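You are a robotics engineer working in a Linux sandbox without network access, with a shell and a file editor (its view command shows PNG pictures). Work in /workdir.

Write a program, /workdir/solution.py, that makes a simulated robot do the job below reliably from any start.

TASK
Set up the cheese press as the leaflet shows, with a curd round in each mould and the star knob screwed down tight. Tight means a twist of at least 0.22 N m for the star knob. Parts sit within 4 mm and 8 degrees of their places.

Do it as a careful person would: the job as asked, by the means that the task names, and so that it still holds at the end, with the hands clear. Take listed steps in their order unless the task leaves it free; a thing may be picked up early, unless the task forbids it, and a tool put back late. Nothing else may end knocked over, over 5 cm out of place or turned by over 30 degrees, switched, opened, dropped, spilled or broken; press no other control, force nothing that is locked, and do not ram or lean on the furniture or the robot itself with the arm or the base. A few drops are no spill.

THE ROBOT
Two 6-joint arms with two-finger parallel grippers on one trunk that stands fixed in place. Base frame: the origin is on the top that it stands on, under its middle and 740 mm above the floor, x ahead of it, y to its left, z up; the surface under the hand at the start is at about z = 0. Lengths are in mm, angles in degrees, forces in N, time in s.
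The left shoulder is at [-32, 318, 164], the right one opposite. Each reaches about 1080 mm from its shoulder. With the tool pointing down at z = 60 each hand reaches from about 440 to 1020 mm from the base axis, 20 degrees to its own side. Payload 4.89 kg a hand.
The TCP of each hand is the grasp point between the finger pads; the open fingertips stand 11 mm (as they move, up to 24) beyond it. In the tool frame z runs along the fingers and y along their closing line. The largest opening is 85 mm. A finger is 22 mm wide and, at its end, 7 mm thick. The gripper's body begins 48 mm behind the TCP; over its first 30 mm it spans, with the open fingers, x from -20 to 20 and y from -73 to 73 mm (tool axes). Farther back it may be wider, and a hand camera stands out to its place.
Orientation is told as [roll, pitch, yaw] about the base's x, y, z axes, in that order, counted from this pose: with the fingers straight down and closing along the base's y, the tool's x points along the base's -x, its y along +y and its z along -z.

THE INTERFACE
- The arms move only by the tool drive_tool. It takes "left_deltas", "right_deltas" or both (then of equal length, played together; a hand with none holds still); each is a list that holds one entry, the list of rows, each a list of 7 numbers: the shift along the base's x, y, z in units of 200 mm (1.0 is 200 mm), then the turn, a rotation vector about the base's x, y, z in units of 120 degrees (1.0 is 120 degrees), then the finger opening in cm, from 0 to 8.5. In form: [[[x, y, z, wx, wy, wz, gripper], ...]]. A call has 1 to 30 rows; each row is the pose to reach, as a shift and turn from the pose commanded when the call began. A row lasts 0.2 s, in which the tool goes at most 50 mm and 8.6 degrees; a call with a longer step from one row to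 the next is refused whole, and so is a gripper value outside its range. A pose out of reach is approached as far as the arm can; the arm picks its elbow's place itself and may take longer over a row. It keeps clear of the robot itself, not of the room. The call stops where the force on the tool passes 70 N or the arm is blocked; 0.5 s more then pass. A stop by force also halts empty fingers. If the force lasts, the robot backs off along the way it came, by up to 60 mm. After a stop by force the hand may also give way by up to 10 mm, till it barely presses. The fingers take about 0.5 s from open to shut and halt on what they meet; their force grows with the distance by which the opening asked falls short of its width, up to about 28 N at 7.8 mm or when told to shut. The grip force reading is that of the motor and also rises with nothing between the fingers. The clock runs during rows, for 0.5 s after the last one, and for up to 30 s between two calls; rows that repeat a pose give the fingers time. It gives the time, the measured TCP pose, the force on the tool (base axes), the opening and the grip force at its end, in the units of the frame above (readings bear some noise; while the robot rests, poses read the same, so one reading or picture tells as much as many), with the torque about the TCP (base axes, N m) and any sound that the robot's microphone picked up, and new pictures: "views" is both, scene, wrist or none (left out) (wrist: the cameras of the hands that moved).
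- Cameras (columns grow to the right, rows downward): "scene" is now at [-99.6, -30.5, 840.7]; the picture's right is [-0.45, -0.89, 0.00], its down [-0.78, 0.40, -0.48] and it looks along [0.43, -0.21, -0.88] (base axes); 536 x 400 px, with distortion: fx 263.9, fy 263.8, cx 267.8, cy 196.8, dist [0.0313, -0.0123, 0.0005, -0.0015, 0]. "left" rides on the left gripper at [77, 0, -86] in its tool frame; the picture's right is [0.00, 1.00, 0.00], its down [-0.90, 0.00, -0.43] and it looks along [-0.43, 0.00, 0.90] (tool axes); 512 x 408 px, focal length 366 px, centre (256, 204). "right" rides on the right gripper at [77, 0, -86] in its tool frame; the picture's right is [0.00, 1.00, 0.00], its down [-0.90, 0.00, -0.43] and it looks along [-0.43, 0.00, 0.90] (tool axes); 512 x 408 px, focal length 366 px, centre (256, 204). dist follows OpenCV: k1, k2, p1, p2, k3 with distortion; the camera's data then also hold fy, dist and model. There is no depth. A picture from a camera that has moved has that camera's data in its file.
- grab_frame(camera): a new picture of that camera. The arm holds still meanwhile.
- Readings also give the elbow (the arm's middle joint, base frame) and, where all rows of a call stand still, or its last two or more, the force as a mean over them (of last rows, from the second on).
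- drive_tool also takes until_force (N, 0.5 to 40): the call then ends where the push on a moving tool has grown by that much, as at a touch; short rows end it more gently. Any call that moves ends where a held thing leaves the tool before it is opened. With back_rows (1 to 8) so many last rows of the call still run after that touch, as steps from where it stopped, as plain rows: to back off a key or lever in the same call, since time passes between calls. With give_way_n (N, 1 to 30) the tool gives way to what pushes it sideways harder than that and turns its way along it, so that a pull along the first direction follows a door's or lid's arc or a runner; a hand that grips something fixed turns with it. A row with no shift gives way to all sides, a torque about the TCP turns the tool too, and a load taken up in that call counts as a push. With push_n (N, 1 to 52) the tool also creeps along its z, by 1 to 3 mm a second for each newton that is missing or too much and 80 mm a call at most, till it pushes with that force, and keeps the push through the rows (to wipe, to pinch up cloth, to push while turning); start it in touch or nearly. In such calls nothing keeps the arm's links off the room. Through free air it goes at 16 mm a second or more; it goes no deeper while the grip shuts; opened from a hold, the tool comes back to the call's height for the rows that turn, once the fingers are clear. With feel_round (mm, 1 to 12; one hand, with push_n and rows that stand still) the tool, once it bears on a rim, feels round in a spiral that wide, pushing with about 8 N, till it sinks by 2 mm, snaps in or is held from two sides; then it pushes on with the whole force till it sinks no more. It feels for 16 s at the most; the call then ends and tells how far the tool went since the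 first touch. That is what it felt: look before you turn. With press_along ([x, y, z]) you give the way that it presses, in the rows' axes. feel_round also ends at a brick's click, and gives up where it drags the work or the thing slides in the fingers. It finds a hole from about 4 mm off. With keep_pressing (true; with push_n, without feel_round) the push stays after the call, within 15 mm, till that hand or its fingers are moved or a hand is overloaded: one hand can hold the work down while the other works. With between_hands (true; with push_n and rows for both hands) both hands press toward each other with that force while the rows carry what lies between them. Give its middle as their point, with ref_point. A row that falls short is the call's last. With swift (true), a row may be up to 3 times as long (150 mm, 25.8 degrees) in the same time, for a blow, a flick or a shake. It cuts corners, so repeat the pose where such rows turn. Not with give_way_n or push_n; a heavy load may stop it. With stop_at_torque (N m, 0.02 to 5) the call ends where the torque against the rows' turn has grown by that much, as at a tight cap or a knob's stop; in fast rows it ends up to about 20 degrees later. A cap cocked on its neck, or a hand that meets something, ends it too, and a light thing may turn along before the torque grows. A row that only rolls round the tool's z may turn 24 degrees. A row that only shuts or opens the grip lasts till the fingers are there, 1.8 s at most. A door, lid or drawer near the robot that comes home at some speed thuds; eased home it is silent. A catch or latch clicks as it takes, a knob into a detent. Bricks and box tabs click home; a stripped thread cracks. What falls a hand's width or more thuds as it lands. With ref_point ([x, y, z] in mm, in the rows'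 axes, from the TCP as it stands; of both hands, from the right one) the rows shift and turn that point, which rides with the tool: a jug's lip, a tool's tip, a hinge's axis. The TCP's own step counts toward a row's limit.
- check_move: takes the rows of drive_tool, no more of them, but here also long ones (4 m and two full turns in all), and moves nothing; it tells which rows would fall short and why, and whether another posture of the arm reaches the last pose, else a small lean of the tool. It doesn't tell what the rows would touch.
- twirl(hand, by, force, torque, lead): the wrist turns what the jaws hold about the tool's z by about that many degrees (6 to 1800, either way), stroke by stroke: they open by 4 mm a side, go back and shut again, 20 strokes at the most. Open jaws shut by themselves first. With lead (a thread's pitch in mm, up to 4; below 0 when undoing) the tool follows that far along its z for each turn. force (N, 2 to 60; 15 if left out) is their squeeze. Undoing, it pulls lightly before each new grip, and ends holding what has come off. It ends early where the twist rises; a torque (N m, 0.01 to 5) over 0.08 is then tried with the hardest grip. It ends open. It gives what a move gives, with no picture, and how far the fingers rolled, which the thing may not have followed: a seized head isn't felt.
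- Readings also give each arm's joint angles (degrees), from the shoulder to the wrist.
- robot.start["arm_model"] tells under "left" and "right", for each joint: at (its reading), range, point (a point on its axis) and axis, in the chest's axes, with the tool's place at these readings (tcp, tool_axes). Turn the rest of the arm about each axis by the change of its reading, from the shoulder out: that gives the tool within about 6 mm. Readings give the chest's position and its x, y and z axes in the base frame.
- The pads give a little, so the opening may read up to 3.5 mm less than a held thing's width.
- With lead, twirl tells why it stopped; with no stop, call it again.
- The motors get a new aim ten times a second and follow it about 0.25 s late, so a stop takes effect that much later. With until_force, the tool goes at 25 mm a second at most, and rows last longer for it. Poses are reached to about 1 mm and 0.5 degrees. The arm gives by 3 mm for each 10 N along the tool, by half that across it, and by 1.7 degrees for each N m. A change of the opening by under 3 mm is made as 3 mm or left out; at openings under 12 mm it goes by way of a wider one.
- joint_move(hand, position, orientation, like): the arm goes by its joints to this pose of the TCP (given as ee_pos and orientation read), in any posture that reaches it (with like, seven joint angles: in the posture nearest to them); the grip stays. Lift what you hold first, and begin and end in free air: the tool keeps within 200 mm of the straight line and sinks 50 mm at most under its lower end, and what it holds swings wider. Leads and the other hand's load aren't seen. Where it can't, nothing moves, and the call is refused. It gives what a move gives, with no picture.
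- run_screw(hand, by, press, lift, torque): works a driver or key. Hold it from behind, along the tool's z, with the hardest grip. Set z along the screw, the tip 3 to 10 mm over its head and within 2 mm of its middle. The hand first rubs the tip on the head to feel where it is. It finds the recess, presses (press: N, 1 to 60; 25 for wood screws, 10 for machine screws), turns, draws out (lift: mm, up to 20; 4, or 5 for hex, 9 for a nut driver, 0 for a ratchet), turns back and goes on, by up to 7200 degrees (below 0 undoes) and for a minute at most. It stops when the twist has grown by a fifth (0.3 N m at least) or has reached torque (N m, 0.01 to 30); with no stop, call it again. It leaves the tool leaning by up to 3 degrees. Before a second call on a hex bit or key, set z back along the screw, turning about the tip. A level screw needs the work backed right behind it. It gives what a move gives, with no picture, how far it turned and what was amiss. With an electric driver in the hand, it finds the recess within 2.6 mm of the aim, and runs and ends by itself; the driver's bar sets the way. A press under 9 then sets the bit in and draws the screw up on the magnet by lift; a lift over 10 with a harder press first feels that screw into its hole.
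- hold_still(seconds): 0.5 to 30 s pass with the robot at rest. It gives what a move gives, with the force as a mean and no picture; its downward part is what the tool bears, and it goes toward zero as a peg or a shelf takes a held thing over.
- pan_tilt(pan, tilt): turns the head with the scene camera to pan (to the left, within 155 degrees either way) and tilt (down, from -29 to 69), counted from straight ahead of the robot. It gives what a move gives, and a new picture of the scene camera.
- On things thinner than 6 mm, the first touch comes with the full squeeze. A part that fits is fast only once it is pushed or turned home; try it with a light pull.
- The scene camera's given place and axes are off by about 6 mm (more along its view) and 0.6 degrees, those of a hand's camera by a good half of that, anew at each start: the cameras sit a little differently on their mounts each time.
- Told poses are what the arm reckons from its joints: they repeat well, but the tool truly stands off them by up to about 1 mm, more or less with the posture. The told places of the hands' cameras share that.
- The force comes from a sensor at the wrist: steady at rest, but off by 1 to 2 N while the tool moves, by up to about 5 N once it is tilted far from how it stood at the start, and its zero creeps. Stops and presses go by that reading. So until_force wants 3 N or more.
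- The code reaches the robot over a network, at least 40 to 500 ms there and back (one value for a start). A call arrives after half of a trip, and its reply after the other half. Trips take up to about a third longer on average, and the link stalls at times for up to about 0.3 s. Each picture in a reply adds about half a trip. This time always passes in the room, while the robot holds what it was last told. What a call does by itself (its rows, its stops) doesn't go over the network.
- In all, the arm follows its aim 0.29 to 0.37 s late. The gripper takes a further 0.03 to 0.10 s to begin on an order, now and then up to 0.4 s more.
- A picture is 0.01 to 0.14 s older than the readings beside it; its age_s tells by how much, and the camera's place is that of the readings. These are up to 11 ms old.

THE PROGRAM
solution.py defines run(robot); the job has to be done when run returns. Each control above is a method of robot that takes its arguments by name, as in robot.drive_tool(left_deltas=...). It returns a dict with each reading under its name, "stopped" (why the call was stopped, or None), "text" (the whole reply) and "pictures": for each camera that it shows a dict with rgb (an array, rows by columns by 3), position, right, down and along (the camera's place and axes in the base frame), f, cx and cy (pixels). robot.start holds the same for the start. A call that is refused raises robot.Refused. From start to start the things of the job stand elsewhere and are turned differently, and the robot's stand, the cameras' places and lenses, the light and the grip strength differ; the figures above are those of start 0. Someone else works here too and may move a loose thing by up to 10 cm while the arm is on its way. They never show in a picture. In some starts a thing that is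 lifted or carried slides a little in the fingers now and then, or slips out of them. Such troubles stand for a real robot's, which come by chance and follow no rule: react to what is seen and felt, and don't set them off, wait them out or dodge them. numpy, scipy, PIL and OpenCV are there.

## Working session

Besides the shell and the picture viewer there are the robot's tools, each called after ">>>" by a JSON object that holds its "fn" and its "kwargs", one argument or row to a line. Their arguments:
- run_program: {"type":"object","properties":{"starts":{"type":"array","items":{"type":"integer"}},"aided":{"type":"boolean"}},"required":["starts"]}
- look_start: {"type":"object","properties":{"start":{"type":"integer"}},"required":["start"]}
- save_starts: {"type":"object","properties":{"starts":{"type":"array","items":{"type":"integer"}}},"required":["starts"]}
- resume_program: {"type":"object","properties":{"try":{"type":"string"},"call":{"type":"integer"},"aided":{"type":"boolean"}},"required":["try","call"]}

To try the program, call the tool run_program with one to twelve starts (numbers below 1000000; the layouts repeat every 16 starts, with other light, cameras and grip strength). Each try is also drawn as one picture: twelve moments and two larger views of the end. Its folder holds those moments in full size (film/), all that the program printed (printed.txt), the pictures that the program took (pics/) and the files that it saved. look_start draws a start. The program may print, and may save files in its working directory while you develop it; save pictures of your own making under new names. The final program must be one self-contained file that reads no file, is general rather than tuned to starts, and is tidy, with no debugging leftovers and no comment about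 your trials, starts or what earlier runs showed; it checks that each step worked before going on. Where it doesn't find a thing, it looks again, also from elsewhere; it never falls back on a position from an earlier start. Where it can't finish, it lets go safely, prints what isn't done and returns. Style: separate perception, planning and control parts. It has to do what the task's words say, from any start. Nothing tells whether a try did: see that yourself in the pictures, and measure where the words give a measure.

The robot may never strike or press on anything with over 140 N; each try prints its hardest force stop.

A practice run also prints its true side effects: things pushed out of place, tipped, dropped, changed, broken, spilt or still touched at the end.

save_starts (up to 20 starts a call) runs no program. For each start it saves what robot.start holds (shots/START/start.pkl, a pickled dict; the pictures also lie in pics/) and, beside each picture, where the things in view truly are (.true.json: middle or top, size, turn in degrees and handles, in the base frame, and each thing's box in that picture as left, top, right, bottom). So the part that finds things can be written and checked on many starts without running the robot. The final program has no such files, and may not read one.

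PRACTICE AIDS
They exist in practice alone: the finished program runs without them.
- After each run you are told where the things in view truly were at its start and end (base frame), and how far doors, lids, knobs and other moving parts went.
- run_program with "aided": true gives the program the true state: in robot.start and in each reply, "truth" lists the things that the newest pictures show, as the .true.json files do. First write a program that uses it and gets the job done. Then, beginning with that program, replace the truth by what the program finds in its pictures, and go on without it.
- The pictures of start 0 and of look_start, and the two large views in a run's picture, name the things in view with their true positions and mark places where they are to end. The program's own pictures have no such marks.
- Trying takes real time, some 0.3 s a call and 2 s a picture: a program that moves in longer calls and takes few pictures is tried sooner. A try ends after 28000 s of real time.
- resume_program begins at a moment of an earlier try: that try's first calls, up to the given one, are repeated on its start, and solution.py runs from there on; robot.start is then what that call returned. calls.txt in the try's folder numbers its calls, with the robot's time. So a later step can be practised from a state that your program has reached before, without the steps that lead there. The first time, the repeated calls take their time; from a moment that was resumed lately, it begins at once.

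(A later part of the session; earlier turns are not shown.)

```bash
cd /workdir && cat dev/src/00_head.py dev/src/05_shapes.py dev/src/10_view.py
```

```text
"""Sets up the cheese press as its leaflet shows."""
from types import SimpleNamespace

import cv2
import numpy as np
from scipy import ndimage
from scipy.sparse.csgraph import dijkstra
from scipy.spatial import cKDTree
from scipy.spatial.transform import Rotation

HANDS = ("left", "right")
OTHER = {"left": "right", "right": "left"}
UP = np.array([0.0, 0.0, 1.0])
WIDE_OPEN = 85.0


class Trouble(Exception):
    """A step did not go as planned."""


# =============================================================================
# GEOMETRY: poses are 4 x 4 matrices in the base frame, in mm
# =============================================================================

def dot(a, b):
    return np.einsum("...i,...i->...", a, b)


def unit(v):
    return v / np.linalg.norm(v, axis=-1, keepdims=True)


def wrapped(degrees, period=360.0):
    return (degrees + period / 2) % period - period / 2


def shift(x=0.0, y=0.0, z=0.0):
    pose = np.eye(4)
    pose[:3, 3] = x, y, z
    return pose


def turn(x=0.0, y=0.0, z=0.0):
    """A turn by a rotation vector given in degrees."""
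    pose = np.eye(4)
    pose[:3, :3] = cv2.Rodrigues(np.radians([x, y, z], dtype=float))[0]
    return pose


def turn_between(start, end):
    """The rotation vector, in degrees and base axes, that takes one pose's axes to another's."""
    return Rotation.from_matrix(end[..., :3, :3] @ np.swapaxes(start[..., :3, :3], -1, -2)).as_rotvec(degrees=True)


def moved(pose, points):
    return np.einsum("...ij,...j->...i", pose[..., :3, :3], points) + pose[..., :3, 3]


def inverse(pose):
    result = np.zeros_like(pose)
    result[..., :3, :3] = np.swapaxes(pose[..., :3, :3], -1, -2)
    result[..., :3, 3] = -np.einsum("...ij,...j->...i", result[..., :3, :3], pose[..., :3, 3])
    result[..., 3, 3] = 1.0
    return result


def standing(x, y, z=0.0, yaw=0.0):
    return shift(x, y, z) @ turn(z=yaw)


def yaw_of(pose):
    return np.degrees(np.arctan2(pose[1, 0], pose[0, 0]))


def tilt_of(pose):
    return np.degrees(np.arccos(np.clip(pose[2, 2], -1, 1)))


def pointing_down(yaw=0.0, tilt=0.0):
    """Tool axes with the camera facing along yaw; a tilt about the closing line raises the camera."""
    return turn(z=yaw) @ turn(y=tilt) @ np.diag([-1.0, 1.0, -1.0, 1.0])


def steps_between(start, end, length=45.0, angle=8.0):
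    """Evenly spaced poses along the straight way from one pose (left out) to another."""
    travel, swing = end[:3, 3] - start[:3, 3], turn_between(start, end)
    count = int(max(1, np.ceil(np.linalg.norm(travel) / length), np.ceil(np.linalg.norm(swing) / angle)))
    shares = np.arange(1, count + 1)[:, None] / count
    poses = np.tile(np.eye(4), (count, 1, 1))
    poses[:, :3, :3] = Rotation.from_rotvec(shares * swing, degrees=True).as_matrix() @ start[:3, :3]
    poses[:, :3, 3] = start[:3, 3] + shares * travel
    return poses
# =============================================================================
# SHAPES: each is a set of upright slabs (x, y, half length, half width, radius, bottom, top, bore radius)
# =============================================================================

def disc(radius, bottom, top, x=0.0, y=0.0, bore=0.0):
    return [x, y, 0.0, 0.0, radius, bottom, top, bore]


def block(half_x, half_y, bottom, top, x=0.0, y=0.0):
    return [x, y, half_x, half_y, 0.0, bottom, top, 0.0]


SEAT_OFFSET = 52.0
POST_TOP = 181.0
SHAPES = {kind: np.array(slabs) for kind, slabs in {
    "base": [block(125, 65, 0, 23), disc(5, 23, POST_TOP - 2), disc(4, 23, POST_TOP)]
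            + [disc(3.5, 23, 33, x, y) for x in (-66, 66) for y in (-52, 52)],
    "pan": [block(99, 45, 0, 3), disc(9.7, 3, 24, bore=5.75)]
           + [disc(33, 3, 12, x, bore=32) for x in (-SEAT_OFFSET, SEAT_OFFSET)]
           + [disc(32.5, 3, 9.5, x, bore=30) for x in (-SEAT_OFFSET, SEAT_OFFSET)]
           + [block(100, 1.15, 0, 19.5, y=y) for y in (-44.85, 44.85)]
           + [block(1.15, 46, 0, 19.5, x=x) for x in (-98.85, 98.85)],
    "mould": [disc(29, 0, 56, bore=26.2), disc(28, 0, 4)],
    "curd": [disc(24, 3, 43), disc(21.3, 0, 46)],
    "follower": [disc(25, 1, 10.7), disc(12, 10.7, 33.5), disc(5, 33.5, 49), disc(2.5, 35, 52)],
    "bar": [block(80, 17, 0, 16), disc(8, 0, 16, bore=5.75)]
           + [disc(8, 0, 16, x, bore=6.25) for x in (-SEAT_OFFSET, SEAT_OFFSET)],
    "spring": [disc(9.7, 0, 29, bore=7.5)],
    "washer": [disc(13.8, 0, 8.7, bore=6.5)],
    "knob": [disc(21, 0, 22, bore=5.5)]
            + [disc(5, 0, 22, 20.5 * np.cos(a), 20.5 * np.sin(a)) for a in np.arange(6) * np.pi / 3],
    "slate": [block(85, 40, 0, 6)],
    "board": [block(90, 35, 0, 7.5)] + [disc(5, 7.5, 28, x) for x in (-60, 0, 60)],
}.items()}
EDGE_SPACING = {kind: float(np.clip((slabs[:, 2] + slabs[:, 4]).max() / 12, 1.2, 4.0)) for kind, slabs in SHAPES.items()}
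LEAFLET_PROFILE = np.array([[-96.5, 0.0], [38.0, 265.0], [96.5, 0.0]])
LEAFLET_HALF_WIDTH = 210.0
TABLE_SIZE = np.array([1050.0, 1500.0])


def finger_reach(opening):
    """How far the fingertips stand beyond the TCP."""
    link = 57.15
    return 24.4 - link + np.sqrt(link ** 2 - (opening / 2 - 5.7) ** 2)


def hand_slabs(narrow, wide=None):
    """The hand in tool axes, with all the room that the fingers sweep between two openings."""
    wide = narrow if wide is None else wide
    tip, inner, outer = finger_reach(narrow), narrow / 2, wide / 2
    slabs = [block(20, 68, -96, -47), disc(38, -200, -94), block(12, 17, -121, -80, x=-42),
             block(17, 13, -118, -80, x=81), block(16, 8, -124, -98, x=52)]
    for side in (-1, 1):
        for half_x, near, far, back, front in ((11, inner, outer + 7.5, tip - 38, tip),
                                               (10, inner + 5, outer + 14, tip - 46, tip - 6),
                                               (17, inner + 1, outer + 31, -50, tip - 42)):
            slabs.append(block(half_x, (far - near) / 2, back, front, y=side * (far + near) / 2))
    return np.array(slabs)


FINGER_SLABS = slice(5, None)


def slab_distance(points, slabs):
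    """Signed distance of points from the nearest of the slabs."""
    p = points[..., None, :]
    dx, dy = np.abs(p[..., 0] - slabs[:, 0]) - slabs[:, 2], np.abs(p[..., 1] - slabs[:, 1]) - slabs[:, 3]
    aside = np.hypot(np.maximum(dx, 0), np.maximum(dy, 0)) + np.minimum(np.maximum(dx, dy), 0) - slabs[:, 4]
    above = np.maximum(slabs[:, 5] - p[..., 2], p[..., 2] - slabs[:, 6])
    outside = np.hypot(np.maximum(aside, 0), np.maximum(above, 0))
    return (outside + np.minimum(np.maximum(aside, above), 0)).min(axis=-1)


def outline(slab, spacing):
    """Points round a slab's outline, seen from above, and their outward normals."""
    x, y, half_x, half_y, radius = slab[:5]
    if radius:
        count = 4 * max(2, int(np.ceil(np.pi * radius / 2 / spacing)))
        angle = np.arange(count) * 2 * np.pi / count
        normals = np.stack([np.cos(angle), np.sin(angle)], axis=1)
        return radius * normals + (x, y), normals
    points, normals = [], []
    for normal, across, along in (((1, 0), half_x, half_y), ((0, 1), half_y, half_x),
                                  ((-1, 0), half_x, half_y), ((0, -1), half_y, half_x)):
        steps = np.linspace(-along, along, int(np.ceil(2 * along / spacing)) + 1)
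        points.append(across * np.array(normal) + steps[:, None] * (-normal[1], normal[0]))
        normals.append(np.tile(normal, (len(steps), 1)))
    return np.vstack(points) + (x, y), np.vstack(normals).astype(float)


def at_height(points, z):
    return np.concatenate([points, np.broadcast_to(z, points.shape[:-1])[..., None]], axis=-1)


def lattice(*axes):
    return np.stack(np.meshgrid(*axes, indexing="ij"), axis=-1).reshape(-1, len(axes))


def top_face(slab, spacing, inset=0.0):
    """A grid of points on a slab's top, so far inside its outline."""
    steps = [np.arange(-(half // spacing), half // spacing + 1) * spacing for half in slab[2:4] + slab[4]]
    points = at_height(lattice(*steps) + slab[:2], slab[6])
    return points[slab_distance(points, np.array([[*slab[:5], -1e3, 1e3]])) <= -inset]


def skin(slabs, spacing=6.0):
    """Points all over the sides and tops of slabs."""
    points = []
    for slab in np.array(slabs):
        levels = np.linspace(slab[5], slab[6], int(np.ceil((slab[6] - slab[5]) / (2 * spacing))) + 1)
        points += [at_height(outline(slab, spacing)[0], z) for z in levels] + [top_face(slab, 1.7 * spacing)]
    return np.vstack(points)


def leaflet_sheet(across, along, side=0):
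    """Points on the leaflet's front (side 0) or its prop (side 1); along runs from 0 to 1 over the profile."""
    grid = lattice(across, along)
    profile = LEAFLET_PROFILE[side] + grid[:, 1:] * (LEAFLET_PROFILE[side + 1] - LEAFLET_PROFILE[side])
    return np.hstack([grid[:, :1], profile])


SKINS = {kind: skin(slabs) for kind, slabs in SHAPES.items()}
SKINS["leaflet"] = np.vstack([leaflet_sheet(np.linspace(-1, 1, 36) * LEAFLET_HALF_WIDTH, np.linspace(0, 1, 24), side)
                              for side in (0, 1)])
MAST_FOOT = np.array([disc(46, 0, 48), block(32, 30, 48, 90), block(90, 27, 88, 106, x=-15), disc(30, 88, 114, -78)])
MAST_SKIN = skin(MAST_FOOT)
MAST_CAPSULES = (np.array([[0.0, 0.0, 100.0], [-130.0, 0.0, 830.0]]),
                 np.array([[-160.0, 0.0, 780.0], [-130.0, 0.0, 900.0]]), np.array([19.0, 110.0]))


class Thing:
    """Something on the table. Its pose is that of the middle of its underside."""

    def __init__(self, kind, pose):
        self.kind, self.pose = kind, pose

    @property
    def middle(self):
        return moved(self.pose, UP * SKINS[self.kind][:, 2].max() / 2)

    def points(self):
        return moved(self.pose, SKINS[self.kind])

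    def capsule(self):
        """The ends and the radius of a capsule that holds it."""
        points = SKINS[self.kind]
        low, high = points.min(axis=0), points.max(axis=0)
        half = np.array([high[0] - high[1] / 2, 0, 0]) * (high[0] > 2 * high[1])
        centre = (low + high) / 2
        radius = np.linalg.norm(points - centre - np.clip(points - centre, -half, half), axis=1).max()
        return moved(self.pose, centre - half), moved(self.pose, centre + half), radius
# =============================================================================
# PERCEPTION: pictures
# =============================================================================

def span(origin, ray, low, high):
    """The stretch of a ray, as shares of its length, that lies between two bounds."""
    ray = np.where(np.abs(ray) < 1e-9, 1e-9, ray)
    one, other = (low - origin) / ray, (high - origin) / ray
    return np.minimum(one, other), np.maximum(one, other)


def round_span(x, y, along_x, along_y, radius):
    """The stretch of a ray that lies within a circle; it is empty where the ray misses it."""
    square = along_x ** 2 + along_y ** 2 + 1e-9
    middle = -(x * along_x + y * along_y) / square
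    half = middle ** 2 - (x ** 2 + y ** 2 - radius ** 2) / square
    half = np.sign(half) * np.sqrt(np.abs(half))
    return middle - half, middle + half


def hidden(eye, points, pose, slabs, grown=0.0):
    """Which points the slabs at a pose hide from an eye."""
    eye, points = moved(inverse(pose), eye), moved(inverse(pose), points)
    ray_x, ray_y, ray_z = np.moveaxis(points - eye, -1, 0)[..., None]
    x, y, half_x, half_y, radius, bottom, top, bore = slabs.T
    x, y = eye[0] - x, eye[1] - y
    flat = span(x, ray_x, -half_x - grown, half_x + grown), span(y, ray_y, -half_y - grown, half_y + grown)
    circle, upright = round_span(x, y, ray_x, ray_y, radius + grown), span(eye[2], ray_z, bottom - grown, top + grown)
    enter = np.maximum(np.where(radius > 0, circle[0], np.maximum(flat[0][0], flat[1][0])), upright[0]).clip(0)
    leave = np.minimum(np.where(radius > 0, circle[1], np.minimum(flat[0][1], flat[1][1])), upright[1]).clip(None, 1)
    hollow = round_span(x, y, ray_x, ray_y, np.maximum(bore - grown, 0))
    return ((enter < leave) & ~((bore > 0) & (hollow[0] < enter) & (leave < hollow[1]))).any(axis=-1)


def behind_capsules(eye, points, capsules):
    ones, others, radii = capsules
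    return (segment_gaps(eye, points[..., None, :], ones, others) < radii + 8).any(axis=-1)


def log_colour(rgb):
    """Two hue coordinates and the brightness, all as logarithms, so that light and colour cast only shift them."""
    red, green, blue = np.moveaxis(np.log(rgb + 6.0), -1, 0)
    return np.stack([red - green, blue - green, green], axis=-1).astype(np.float32)


def table_colour(colours):
    """The commonest green among log colours."""
    red, blue, brightness = np.moveaxis(colours, -1, 0)
    colours = colours[(red + blue < -0.22) & (np.abs(red - blue) < 0.45) & (brightness > 3.4)]
    if len(colours) < 500:
        return None
    usual = np.median(colours, axis=0)
    for _ in range(3):
        usual = np.median(colours[np.linalg.norm(colours[:, :2] - usual[:2], axis=1) < 0.1], axis=0)
    return usual


class Camera:
    """A camera at one place, with what of the robot stands in its view."""

    def __init__(self, pose, lens, tool=None, opening=WIDE_OPEN, capsules=()):
        self.told, self.lens, self.tool, self.opening = pose, lens, tool, opening
        self.capsules = [MAST_CAPSULES[0][:1], MAST_CAPSULES[1][:1], MAST_CAPSULES[2][:1]]
        for more in capsules:
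            self.capsules = [np.concatenate(pair) for pair in zip(self.capsules, more)]
        self.mount = np.eye(4)

    @property
    def pose(self):
        return self.told @ self.mount

    def pixels(self, points, pose=None):
        """Where points fall in the picture, as column and row."""
        local = moved(inverse(self.pose if pose is None else pose), points)
        flat = local[..., :2] / np.maximum(local[..., 2:], 1e-3)
        square = np.minimum(dot(flat, flat), 2.5)[..., None]
        flat = flat * (1 + self.lens.bulge[0] * square + self.lens.bulge[1] * square ** 2)
        return self.lens.focal * flat + self.lens.centre - 0.5

    def shows(self, points, border=6):
        """Which points are within the picture and not behind the robot."""
        pixels = self.pixels(points)
        seen = ((pixels > border) & (pixels < self.lens.size - 1 - border)).all(axis=-1)
        eye, points = self.pose[:3, 3], points[seen]
        covered = behind_capsules(eye, points, self.capsules) | hidden(eye, points, np.eye(4), MAST_FOOT, 2.0)
        if self.tool is not None:
            covered |= hidden(eye, points, self.tool, hand_slabs(self.opening)[FINGER_SLABS], 1.5)
        seen[seen] = ~covered
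        return seen


def camera_of(picture):
    """The told pose and the lens of the camera that took a picture."""
    pose = shift(*picture["position"])
    pose[:3, :3] = Rotation.from_matrix(np.transpose([picture[axis] for axis in ("right", "down", "along")])).as_matrix()
    lens = SimpleNamespace(focal=picture["f"], centre=np.array([picture["cx"], picture["cy"]]),
                           bulge=picture.get("dist", (0.0, 0.0)), size=np.array(picture["rgb"].shape[1::-1]))
    return pose, lens


def sample(image, pixels):
    """An image's values at pixel places of any shape."""
    flat = pixels.reshape(-1, 2).astype(np.float32)
    padded = np.resize(flat, (len(flat) // 1024 + 1, 1024, 2))
    values = cv2.remap(image, padded, None, cv2.INTER_LINEAR, borderMode=cv2.BORDER_REPLICATE)
    return values.reshape(-1, *image.shape[2:])[:len(flat)].reshape(pixels.shape[:-1] + image.shape[2:])


class View(Camera):
    """A picture with its camera."""

    def __init__(self, picture, **surroundings):
        super().__init__(*camera_of(picture), **surroundings)
        self.rgb = cv2.GaussianBlur(picture["rgb"].astype(np.float32), (0, 0), 0.7)
        colours = log_colour(self.rgb)
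        self.table = table_colour(colours[::3, ::3])
        self.colours = colours - (0 if self.table is None else self.table)

    def bare(self, points):
        """Which points have the table's colour."""
        colours = sample(self.colours, self.pixels(points))
        return (np.linalg.norm(colours[..., :2], axis=-1) < 0.13) & (np.abs(colours[..., 2]) < 0.9)


def find_table(views):
    """The table's edges as rows (outward x, outward y, distance from the origin)."""
    steps = np.arange(-1500.0, 1501.0, 10.0)
    cells = lattice(steps, steps)
    shown = [view.shows(at_height(cells, 0.0), 2) for view in views]
    bare = np.any([seen & view.bare(at_height(cells, 0.0)) for view, seen in zip(views, shown)], axis=0)
    foreign = cells[np.any(shown, axis=0) & ~bare]
    bare = ndimage.binary_opening(bare.reshape(len(steps), -1), np.ones((4, 4)))
    labels, _ = ndimage.label(ndimage.binary_dilation(bare, iterations=6))
    sizes = np.bincount(labels[bare], minlength=1)
    table = cells[(bare & (sizes[labels] > 0.15 * sizes.max())).ravel()]
    if len(table) < 2000:
        raise Trouble("the table was not found")

    def edges_at(degrees):
        angles = np.radians(degrees + 90.0 * np.arange(4))
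        outward = np.stack([np.cos(angles), np.sin(angles)], axis=1)
        return np.column_stack([outward, (table @ outward.T).max(axis=0)])

    return min(map(edges_at, range(90)), key=lambda edges: (foreign @ edges[:, :2].T < edges[:, 2]).all(axis=1).sum())
```

```bash
cd /workdir && cat dev/src/12_fit.py dev/src/20_kin.py dev/src/25_room.py
```

```text
# =============================================================================
# PERCEPTION: fitting the things' edges to pictures
# =============================================================================

def fixed_edges(slabs, spacing):
    """Points and tangents along the rims of slabs, without the stretches that lie in another slab."""
    points, tangents = [], []
    for slab in slabs:
        rims = [(*outline(slab, spacing), slab[6], -0.3), (*outline(slab, spacing), slab[5], 0.3)]
        if slab[7]:
            ring, outward = outline(disc(slab[7], 0, 0, *slab[:2]), spacing / 2)
            rims.append((ring, -outward, slab[6], -0.3))
        for ring, outward, z, inward in rims:
            bare = ~inside(at_height(ring + 0.4 * outward, z + inward), slabs)
            bare &= ~inside(at_height(ring - 0.4 * outward, z - inward), slabs)
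            points.append(at_height(ring, z)[bare])
            tangents.append(at_height(outward[:, ::-1] * (-1, 1), 0.0)[bare])
    return np.vstack(points), np.vstack(tangents)


def inside(points, slabs):
    """Which points lie in the material of slabs; a bore goes through all slabs at its height."""
    bored = np.linalg.norm(points[:, None, :2] - slabs[:, :2], axis=-1) < slabs[:, 7]
    bored &= (points[:, 2:] > slabs[:, 5]) & (points[:, 2:] < slabs[:, 6])
    return (slab_distance(points, slabs) < 0) & ~bored.any(axis=1)


def silhouettes(slabs, eye, spacing):
    """Points up both sides of the round slabs, as seen from an eye."""
    points = [np.zeros((0, 3))]
    for x, y, _, _, radius, bottom, top, _ in slabs[slabs[:, 4] > 0]:
        distance, bearing = np.hypot(eye[0] - x, eye[1] - y), np.arctan2(eye[1] - y, eye[0] - x)
        if distance > 1.3 * radius:
            for angle in bearing + np.array([-1, 1]) * np.arccos(radius / distance):
                points.append(lattice([x + radius * np.cos(angle)], [y + radius * np.sin(angle)],
                                      np.arange(bottom + 1.5, top - 1.4, spacing)))
    points = np.vstack(points)
    return points, np.tile(UP, (len(points), 1))


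EDGES = {kind: fixed_edges(slabs, EDGE_SPACING[kind]) for kind, slabs in SHAPES.items()}


def visible_edges(view, thing, others=()):
    """The points and tangents, in the thing's own frame, of its edges that a view should show."""
    eye, slabs = view.pose[:3, 3], SHAPES[thing.kind]
    sides = silhouettes(slabs, moved(inverse(thing.pose), eye), EDGE_SPACING[thing.kind])
    points, tangents = (np.vstack(pair) for pair in zip(EDGES[thing.kind], sides))
    placed = moved(thing.pose, points)
    seen = view.shows(placed) & ~hidden(eye, placed, thing.pose, slabs, -0.15)
    for other in others:
        if other is not thing and other.kind in SHAPES:
            flat = thing.pose[2, 3] > other.pose[2, 3] + 1.5
            seen[seen] = ~hidden(eye, placed[seen] + 0.5 * UP, other.pose, SHAPES[other.kind], 0.0 if flat else 1.0)
    return points[seen], tangents[seen]


def image_normals(view, points, tangents):
    """The pixels of edge points, and the directions across the edges in the picture."""
    pixels = view.pixels(points)
    along = view.pixels(points + 0.1 * tangents) - pixels
    return pixels, unit(along[..., ::-1] * (1, -1) + 1e-9)


def edge_offsets(view, pixels, normals, reach):
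    """How far along each normal the picture's nearest clear edge lies, and how much it can be trusted."""
    steps = np.arange(-reach - 1.5, reach + 1.6, 0.5)
    lines = pixels[:, None] + steps[:, None] * normals[:, None]
    sideways = normals[:, None, ::-1] * (1, -1)
    profiles = np.mean([sample(view.rgb, lines + aside * sideways) for aside in (-1.2, 0, 1.2)], axis=0)
    level = profiles.mean(axis=(1, 2))[:, None] + 25
    slopes = np.linalg.norm(profiles[:, 2:] - profiles[:, :-2], axis=-1) / level
    before, here, after = slopes[:, :-2], slopes[:, 1:-1], slopes[:, 2:]
    places = steps[2:-2] + 0.25 * (before - after) / np.minimum(before - 2 * here + after, -1e-6)
    trust = np.where((here >= before) & (here > after), here ** 2 / (here ** 2 + 0.05 ** 2), 0.0)
    best = np.argmax(trust * np.sqrt(here) * np.exp(-2 * (places.clip(-99, 99) / reach) ** 2), axis=1)
    rows = np.arange(len(pixels))
    return places[rows, best].clip(-reach - 1, reach + 1), trust[rows, best]


def nudge(change):
    return shift(*change[:3]) @ turn(*change[3:])


def edge_equations(view, thing, edges, reach):
    """Weighted offsets of a thing's edges in a view, and how they answer to nudges of the thing and of the camera."""
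    points, tangents = edges
    pixels, normals = image_normals(view, moved(thing.pose, points), tangents @ thing.pose[:3, :3].T)
    offsets, trust = edge_offsets(view, pixels, normals, reach)
    to_camera = inverse(view.pose) @ thing.pose
    local = moved(to_camera, points)
    pull = view.lens.focal / local[:, 2:] * np.column_stack([normals, -dot(normals, local[:, :2]) / local[:, 2]])
    own = pull @ to_camera[:3, :3]
    by_thing = np.hstack([own, np.radians(np.cross(points, own))])
    by_camera = -np.hstack([pull, np.radians(np.cross(local, pull))])
    weights = trust / (1 + (offsets / (0.25 * reach + 0.1)) ** 2) * INDEPENDENT_EDGES / (len(points) + 40) / 0.5 ** 2
    root = np.sqrt(weights)[:, None]
    return offsets * root[:, 0], by_thing * root, by_camera * root, trust * (np.abs(offsets) < 1.3)


INDEPENDENT_EDGES = 40.0


def fit(things, spreads, views, others=(), reaches=(5, 3, 3, 2, 2, 2), mount_spread=None):
    """Moves things until their edges lie on those in the views, and with a mount spread the camera on its hand too.

    Spreads tell how far each of a pose's three shifts and three turns may be off.
    Gives, per thing, the share of its edges that was found.
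    """
    stiffness = 1 / np.concatenate([*spreads, np.full(6, 1e-4) if mount_spread is None else mount_spread]) ** 2
    change, starts, mount = np.zeros(len(stiffness)), [thing.pose for thing in things], views[0].mount
    for count, reach in enumerate(reaches):
        if count % 3 == 0:
            edges = [[visible_edges(view, thing, others) for view in views] for thing in things]
        matrix, vector, found = np.diag(stiffness), -stiffness * change, [[np.zeros(0)] for _ in things]
        for index, thing in enumerate(things):
            columns = np.r_[6 * index:6 * index + 6, len(change) - 6:len(change)]
            for view, seen in zip(views, edges[index]):
                if len(seen[0]) >= 8:
                    offsets, *slopes, hits = edge_equations(view, thing, seen, reach)
                    slopes = np.hstack(slopes)
                    matrix[np.ix_(columns, columns)] += slopes.T @ slopes
                    vector[columns] += slopes.T @ offsets
                    found[index].append(hits)
        change += np.linalg.solve(matrix, vector)
        for thing, start, own in zip(things, starts, change.reshape(-1, 6)):
            thing.pose = start @ nudge(own)
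        if mount_spread is not None:
            for view in views:
                view.mount = mount @ nudge(change[-6:])
    return [np.concatenate(hits).sum() / (len(np.concatenate(hits)) + 8) for hits in found]
# =============================================================================
# PLANNING: arm kinematics and clearances
# =============================================================================

FOOT = {"left": np.array([60.0, 420.0, 164.0]), "right": np.array([60.0, -420.0, 164.0])}
SIDE = {"left": -1.0, "right": 1.0}
UPPER_ARM, FOREARM, WRIST_ASIDE, WRIST_AHEAD, WRIST_TO_TCP = 425.0, 392.0, 134.0, 100.0, 242.1
JOINT_LOW = np.array([-167.0, -92.0, 8.0, -63.0, 15.0, -172.0])
JOINT_HIGH = np.array([167.0, 109.0, 162.5, 270.0, 165.0, 172.0])


def arm_skeleton(hand, joints):
    """Joint centres, link directions and the tool pose for rows of six joint angles."""
    q = np.radians(np.atleast_2d(joints))
    side = SIDE[hand]
    cos, sin = np.cos(q[:, :1] * side), np.sin(q[:, :1] * side)
    ahead = np.hstack([cos, sin, 0 * cos])
    aside = side * np.hstack([-sin, cos, 0 * cos])
    lean, bend = q[:, 1:2], q[:, 1:2] + q[:, 2:3]
    pitch = bend - q[:, 3:4]
    elbow = FOOT[hand] + UPPER_ARM * (ahead * np.sin(lean) + UP * np.cos(lean))
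    wrist = elbow + FOREARM * (ahead * np.sin(bend) + UP * np.cos(bend))
    out = ahead * np.cos(pitch) - UP * np.sin(pitch)
    back = ahead * np.sin(pitch) + UP * np.cos(pitch)
    z = aside * np.cos(q[:, 4:5]) - back * np.sin(q[:, 4:5])
    roll = side * q[:, 5:6]
    x = -out * np.cos(roll) - np.cross(z, out) * np.sin(roll)
    knuckle = wrist + WRIST_ASIDE * aside + WRIST_AHEAD * out
    tool = np.tile(np.eye(4), (len(q), 1, 1))
    tool[:, :3, :] = np.stack([x, np.cross(z, x), z, knuckle + WRIST_TO_TCP * z], axis=-1)
    return SimpleNamespace(aside=aside, elbow=elbow, wrist=wrist, out=out, knuckle=knuckle, tool=tool)


def tool_poses(hand, joints):
    return arm_skeleton(hand, joints).tool


def joint_angles(hand, tools):
    """Elbow-up joint angles for tool poses; rows of NaN where a pose is out of reach."""
    tools = np.reshape(tools, (-1, 4, 4))
    side = SIDE[hand]
    x, z = tools[:, :3, 0], tools[:, :3, 2]
    knuckle = tools[:, :3, 3] - WRIST_TO_TCP * z - FOOT[hand]
    with np.errstate(invalid="ignore", divide="ignore"):
        heading = np.arctan2(knuckle[:, 1], knuckle[:, 0])
        heading -= side * np.arcsin(WRIST_ASIDE / np.hypot(knuckle[:, 0], knuckle[:, 1]))
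        ahead = np.stack([np.cos(heading), np.sin(heading), 0 * heading], axis=1)
        aside = side * np.cross(UP, ahead)
        swing = np.arccos(np.clip(dot(z, aside), -1, 1))
        pitch = np.arctan2(-dot(z, ahead), -z[:, 2])
        out = ahead * np.cos(pitch)[:, None] - UP * np.sin(pitch)[:, None]
        wrist = knuckle - WRIST_AHEAD * out
        reach, height = dot(wrist, ahead), wrist[:, 2]
        elbow = np.arccos((reach ** 2 + height ** 2 - UPPER_ARM ** 2 - FOREARM ** 2) / (2 * UPPER_ARM * FOREARM))
        lean = np.arctan2(reach, height) - np.arctan2(FOREARM * np.sin(elbow), UPPER_ARM + FOREARM * np.cos(elbow))
        roll = np.arctan2(-dot(x, np.cross(z, out)), -dot(x, out))
        q = np.degrees(np.stack([side * heading, lean, elbow, lean + elbow - pitch, swing, side * roll], axis=1))
        q[:, 0] = wrapped(q[:, 0])
        q[~((q >= JOINT_LOW) & (q <= JOINT_HIGH)).all(axis=1)] = np.nan
    return q


def arm_capsules(hand, joints, opening=WIDE_OPEN, load=None):
    """Both ends and the radii of capsules round an arm: seven for its links, then those of its hand and load."""
    s = arm_skeleton(hand, joints)
    foot = np.broadcast_to(FOOT[hand], s.elbow.shape)
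    links = [(foot - 140 * UP, foot + 20 * UP, 66),
             (foot + 38 * s.aside, foot + 158 * s.aside, 61),
             (foot + 138 * s.aside, s.elbow + 138 * s.aside, 52),
             (s.elbow + 27 * s.aside, s.elbow + 150 * s.aside, 58),
             (s.elbow + 7 * s.aside, s.wrist + 7 * s.aside, 40),
             (s.wrist - 13 * s.aside, s.wrist + 127 * s.aside, 41),
             (s.knuckle - 110 * s.out, s.knuckle + 10 * s.out, 41)]
    half = opening / 2
    carried = [((0, 0, -262), (0, 0, -110), 42), ((0, -50, -70), (0, 50, -70), 24),
               ((0, -half - 12, -32), (0, half + 12, -32), 21), ((0, -half, 8), (0, half, 8), 16),
               ((35, 0, -116), (81, 0, -99), 21), ((-42, 0, -110), (-42, 0, -92), 22)]
    for one, other, radius in carried + ([load.capsule()] if load else []):
        links.append((moved(s.tool, np.array(one, float)), moved(s.tool, np.array(other, float)), radius))
    ones, others, radii = zip(*links)
    return np.stack(ones, axis=1), np.stack(others, axis=1), np.array(radii, float)


def segment_gaps(a0, a1, b0, b1):
    """Shortest distances between two sets of line segments."""
    u, v, w = a1 - a0, b1 - b0, a0 - b0
    uu, uv, vv, uw, vw = dot(u, u) + 1e-9, dot(u, v), dot(v, v) + 1e-9, dot(u, w), dot(v, w)
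    s = np.clip((uv * vw - vv * uw) / (uu * vv - uv ** 2 + 1e-6), 0, 1)
    t = np.clip((uv * s + vw) / vv, 0, 1)
    s = np.clip((uv * t - uw) / uu, 0, 1)
    return np.linalg.norm(w + s[..., None] * u - t[..., None] * v, axis=-1)


def capsule_gaps(first, second):
    """Per row, the least gap between any capsule of the first set and any of the second."""
    (a0, a1, ra), (b0, b1, rb) = first, second
    gaps = segment_gaps(a0[..., :, None, :], a1[..., :, None, :], b0[..., None, :, :], b1[..., None, :, :])
    return (gaps - ra[:, None] - rb[None, :]).min(axis=(-2, -1))


def some(capsules, which):
    return capsules[0][..., which, :], capsules[1][..., which, :], capsules[2][which]


def spheres(capsules):
    """Centres and radii of spheres that fill capsules."""
    ones, others, radii = capsules
    counts = np.ceil(np.linalg.norm(ones[0] - others[0], axis=-1) / (0.8 * radii)).astype(int) + 1
    which = np.repeat(np.arange(len(radii)), counts)
    shares = np.concatenate([np.linspace(0, 1, count) for count in counts])[:, None]
    return ones[:, which] + shares * (others - ones)[:, which], radii[which]


def body_gaps(hand, arm):
    """Per row, the least gap of an arm's capsules to each other and to the other arm's foot."""
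    other_foot = some(arm_capsules(OTHER[hand], np.zeros(6)), slice(0, 1))
    return np.min([capsule_gaps(some(arm, slice(6, None)), some(arm, slice(0, 3))),
                   capsule_gaps(some(arm, slice(8, None)), some(arm, slice(4, 5))),
                   capsule_gaps(some(arm, slice(3, None)), other_foot)], axis=0)


def arm_gaps(hand, joints, other_arm):
    """Per row of joints, the gap between that arm, less its foot, and the other arm in any of its postures."""
    ones, others, radii = some(arm_capsules(hand, joints), slice(1, None))
    return capsule_gaps((ones[:, None], others[:, None], radii), some(other_arm, slice(1, None))).min(axis=1)


HIGH_TRAVEL, LOW_TRAVEL = 290.0, 75.0


class Room:
    """What is known of the surroundings: the table's edges, the things on it and other clutter."""

    def __init__(self, edges):
        self.edges = edges
        self.things = []
        self.clutter = np.zeros((0, 3))
        self.travel_height = HIGH_TRAVEL

    def all(self, kind):
        return [thing for thing in self.things if thing.kind == kind]

    def obstacles(self, without=()):
        points = [thing.points() for thing in self.things if thing not in without]
        return cKDTree(np.vstack(points + [self.clutter, MAST_SKIN]))

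    def within_edges(self, points):
        return self.edges[:, 2] - points[..., :2] @ self.edges[:, :2].T

    def wall_gaps(self, points):
        """A wall is assumed at each edge of the table; behind the robot it is assumed farther out."""
        return (self.within_edges(points) + 300 * (self.edges[:, 0] < -0.3)).min(axis=-1)

    def floor(self, points):
        """The least height for free travel; beyond the table there may be furniture."""
        return np.where(self.within_edges(points).min(axis=-1) > -60, self.travel_height, HIGH_TRAVEL)


class Space:
    """Where one arm may go. Its methods give margins in mm; below zero a posture is ruled out."""

    def __init__(self, room, hand, without=(), other_joints=None):
        self.room, self.hand = room, hand
        self.obstacles = room.obstacles(without)
        self.other_arm = None if other_joints is None else arm_capsules(OTHER[hand], other_joints)

    def margins(self, arm, bulky):
        """Margins of an arm's capsules, of which only the bulky ones are compared with things on the table."""
        centres, radii = spheres(some(arm, slice(1, None)))
        margins = [body_gaps(self.hand, arm) - 22, capsule_gaps(some(arm, slice(2, None)), MAST_CAPSULES) - 8,
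                   (self.room.wall_gaps(centres) - radii).min(axis=1) - 35]
        if self.other_arm is not None:
            margins.append(capsule_gaps(some(arm, slice(1, None)), self.other_arm) - 22)
        centres, radii = spheres(some(arm, bulky))
        gaps = self.obstacles.query(centres, distance_upper_bound=120.0)[0] - radii
        margins += [gaps.min(axis=1) - 10, (centres[..., 2] - radii).min(axis=1) - 15]
        return np.min(margins, axis=0)

    def travel_margins(self, joints, opening=WIDE_OPEN, load=None):
        """Margins for moving freely, well above the loose things."""
        joints = np.atleast_2d(joints)
        reachable = np.isfinite(joints).all(axis=1)
        arm = arm_capsules(self.hand, np.nan_to_num(joints), opening, load)
        ones, others, radii = some(arm, slice(4, None))
        heights = np.min([(ends[..., 2] - radii - self.room.floor(ends)).min(axis=1) for ends in (ones, others)], axis=0)
        return np.where(reachable, np.minimum(self.margins(arm, slice(1, None)), heights), -1e3)

    def hand_gaps(self, tools, slabs):
        """Per pose, the gap between the hand's true shape and the nearest thing that it could come down on."""
        corners = np.vstack([at_height(outline(slab, 50.0)[0], z) for slab in slabs for z in slab[5:7]])
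        lowest = moved(tools[:, None], corners)[..., 2].min()
        gaps = []
        for tool in tools:
            near = self.obstacles.data[self.obstacles.query_ball_point(moved(tool, -80 * UP), 150.0)]
            near = moved(inverse(tool), near[near[:, 2] > lowest - 0.8])
            gaps.append(slab_distance(near, slabs).min(initial=50.0) if lowest > 0.5 else -1.0)
        return np.array(gaps)

    def route(self, start, goal, opening=WIDE_OPEN, load=None):
        """Postures to pass through in straight joint moves, from one posture to another."""
        ends = np.array([start, goal])
        slack = np.minimum(self.travel_margins(ends, opening, load), 0) - 1

        def free(one, other):
            joints = np.linspace(one, other, int(joint_distance(one, other) / 15) + 2)
            near_end = joint_distance(joints[:, None], ends) < 150
            return (self.travel_margins(joints, opening, load) >= (near_end * slack).min(axis=1)).all()

        if free(start, goal):
            return ends
        random = np.random.default_rng()
        raised = [joint_angles(self.hand, shift(z=z) @ tool_poses(self.hand, ends)) for z in (50, 100, 170, 250)]
        folds = folded(np.linspace(start[0], goal[0], 5), np.linspace(start[5], goal[5], 3))
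        for count, spread in ((120, 1.0), (300, 1.5), (500, 2.5)):
            nodes = start + random.uniform(-0.1, 1.1, (count, 1)) * (goal - start)
            nodes = np.vstack([nodes + spread * random.normal(size=(count, 4)) @ DETOURS, folds, *raised])
            nodes = nodes[((nodes >= JOINT_LOW) & (nodes <= JOINT_HIGH)).all(axis=1)]
            nodes = np.vstack([ends, nodes[self.travel_margins(nodes, opening, load) > 10]])
            chain = shortest_chain(nodes, free)
            if chain is not None:
                return nodes[chain]
        raise Trouble(f"there is no free way for the {self.hand} arm")


DETOURS = np.array([[25.0, 0, 0, 0, 0, 0], [0, 16, 0, 16, 0, 0], [0, 0, 18, 18, 0, 0], [0, 0, 0, 0, 0, 40]])


def folded(headings, rolls):
    """Postures with the hand drawn in and high, pointing down."""
    return np.array([[heading, lean, bend, lean + bend, 90.0, roll] for heading in headings for roll in rolls
                     for lean, bend in ((-12.0, 100.0), (-22.0, 62.0), (-24.0, 90.0), (-35.0, 115.0))])


def joint_distance(one, other):
    """Roughly how far, in mm, some part of the arm goes between two postures."""
    return np.linalg.norm((one - other) * (13.0, 13.0, 10.0, 6.0, 5.0, 3.0), axis=-1)


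def shortest_chain(nodes, free, patience=250):
    """Indices of a short chain of free steps from the first node to the second; steps are checked on demand."""
    lengths = joint_distance(nodes[:, None], nodes) + 60
    checked = set()
    for _ in range(patience):
        before = dijkstra(lengths, indices=0, return_predecessors=True)[1]
        chain = [1]
        while chain[0] > 0:
            chain.insert(0, before[chain[0]])
        if chain[0] < 0:
            return None
        steps = [step for step in zip(chain, chain[1:]) if step not in checked]
        for one, other in steps:
            if not free(nodes[one], nodes[other]):
                lengths[one, other] = lengths[other, one] = 0
                break
            checked.add((one, other))
        else:
            return chain
    return None
```

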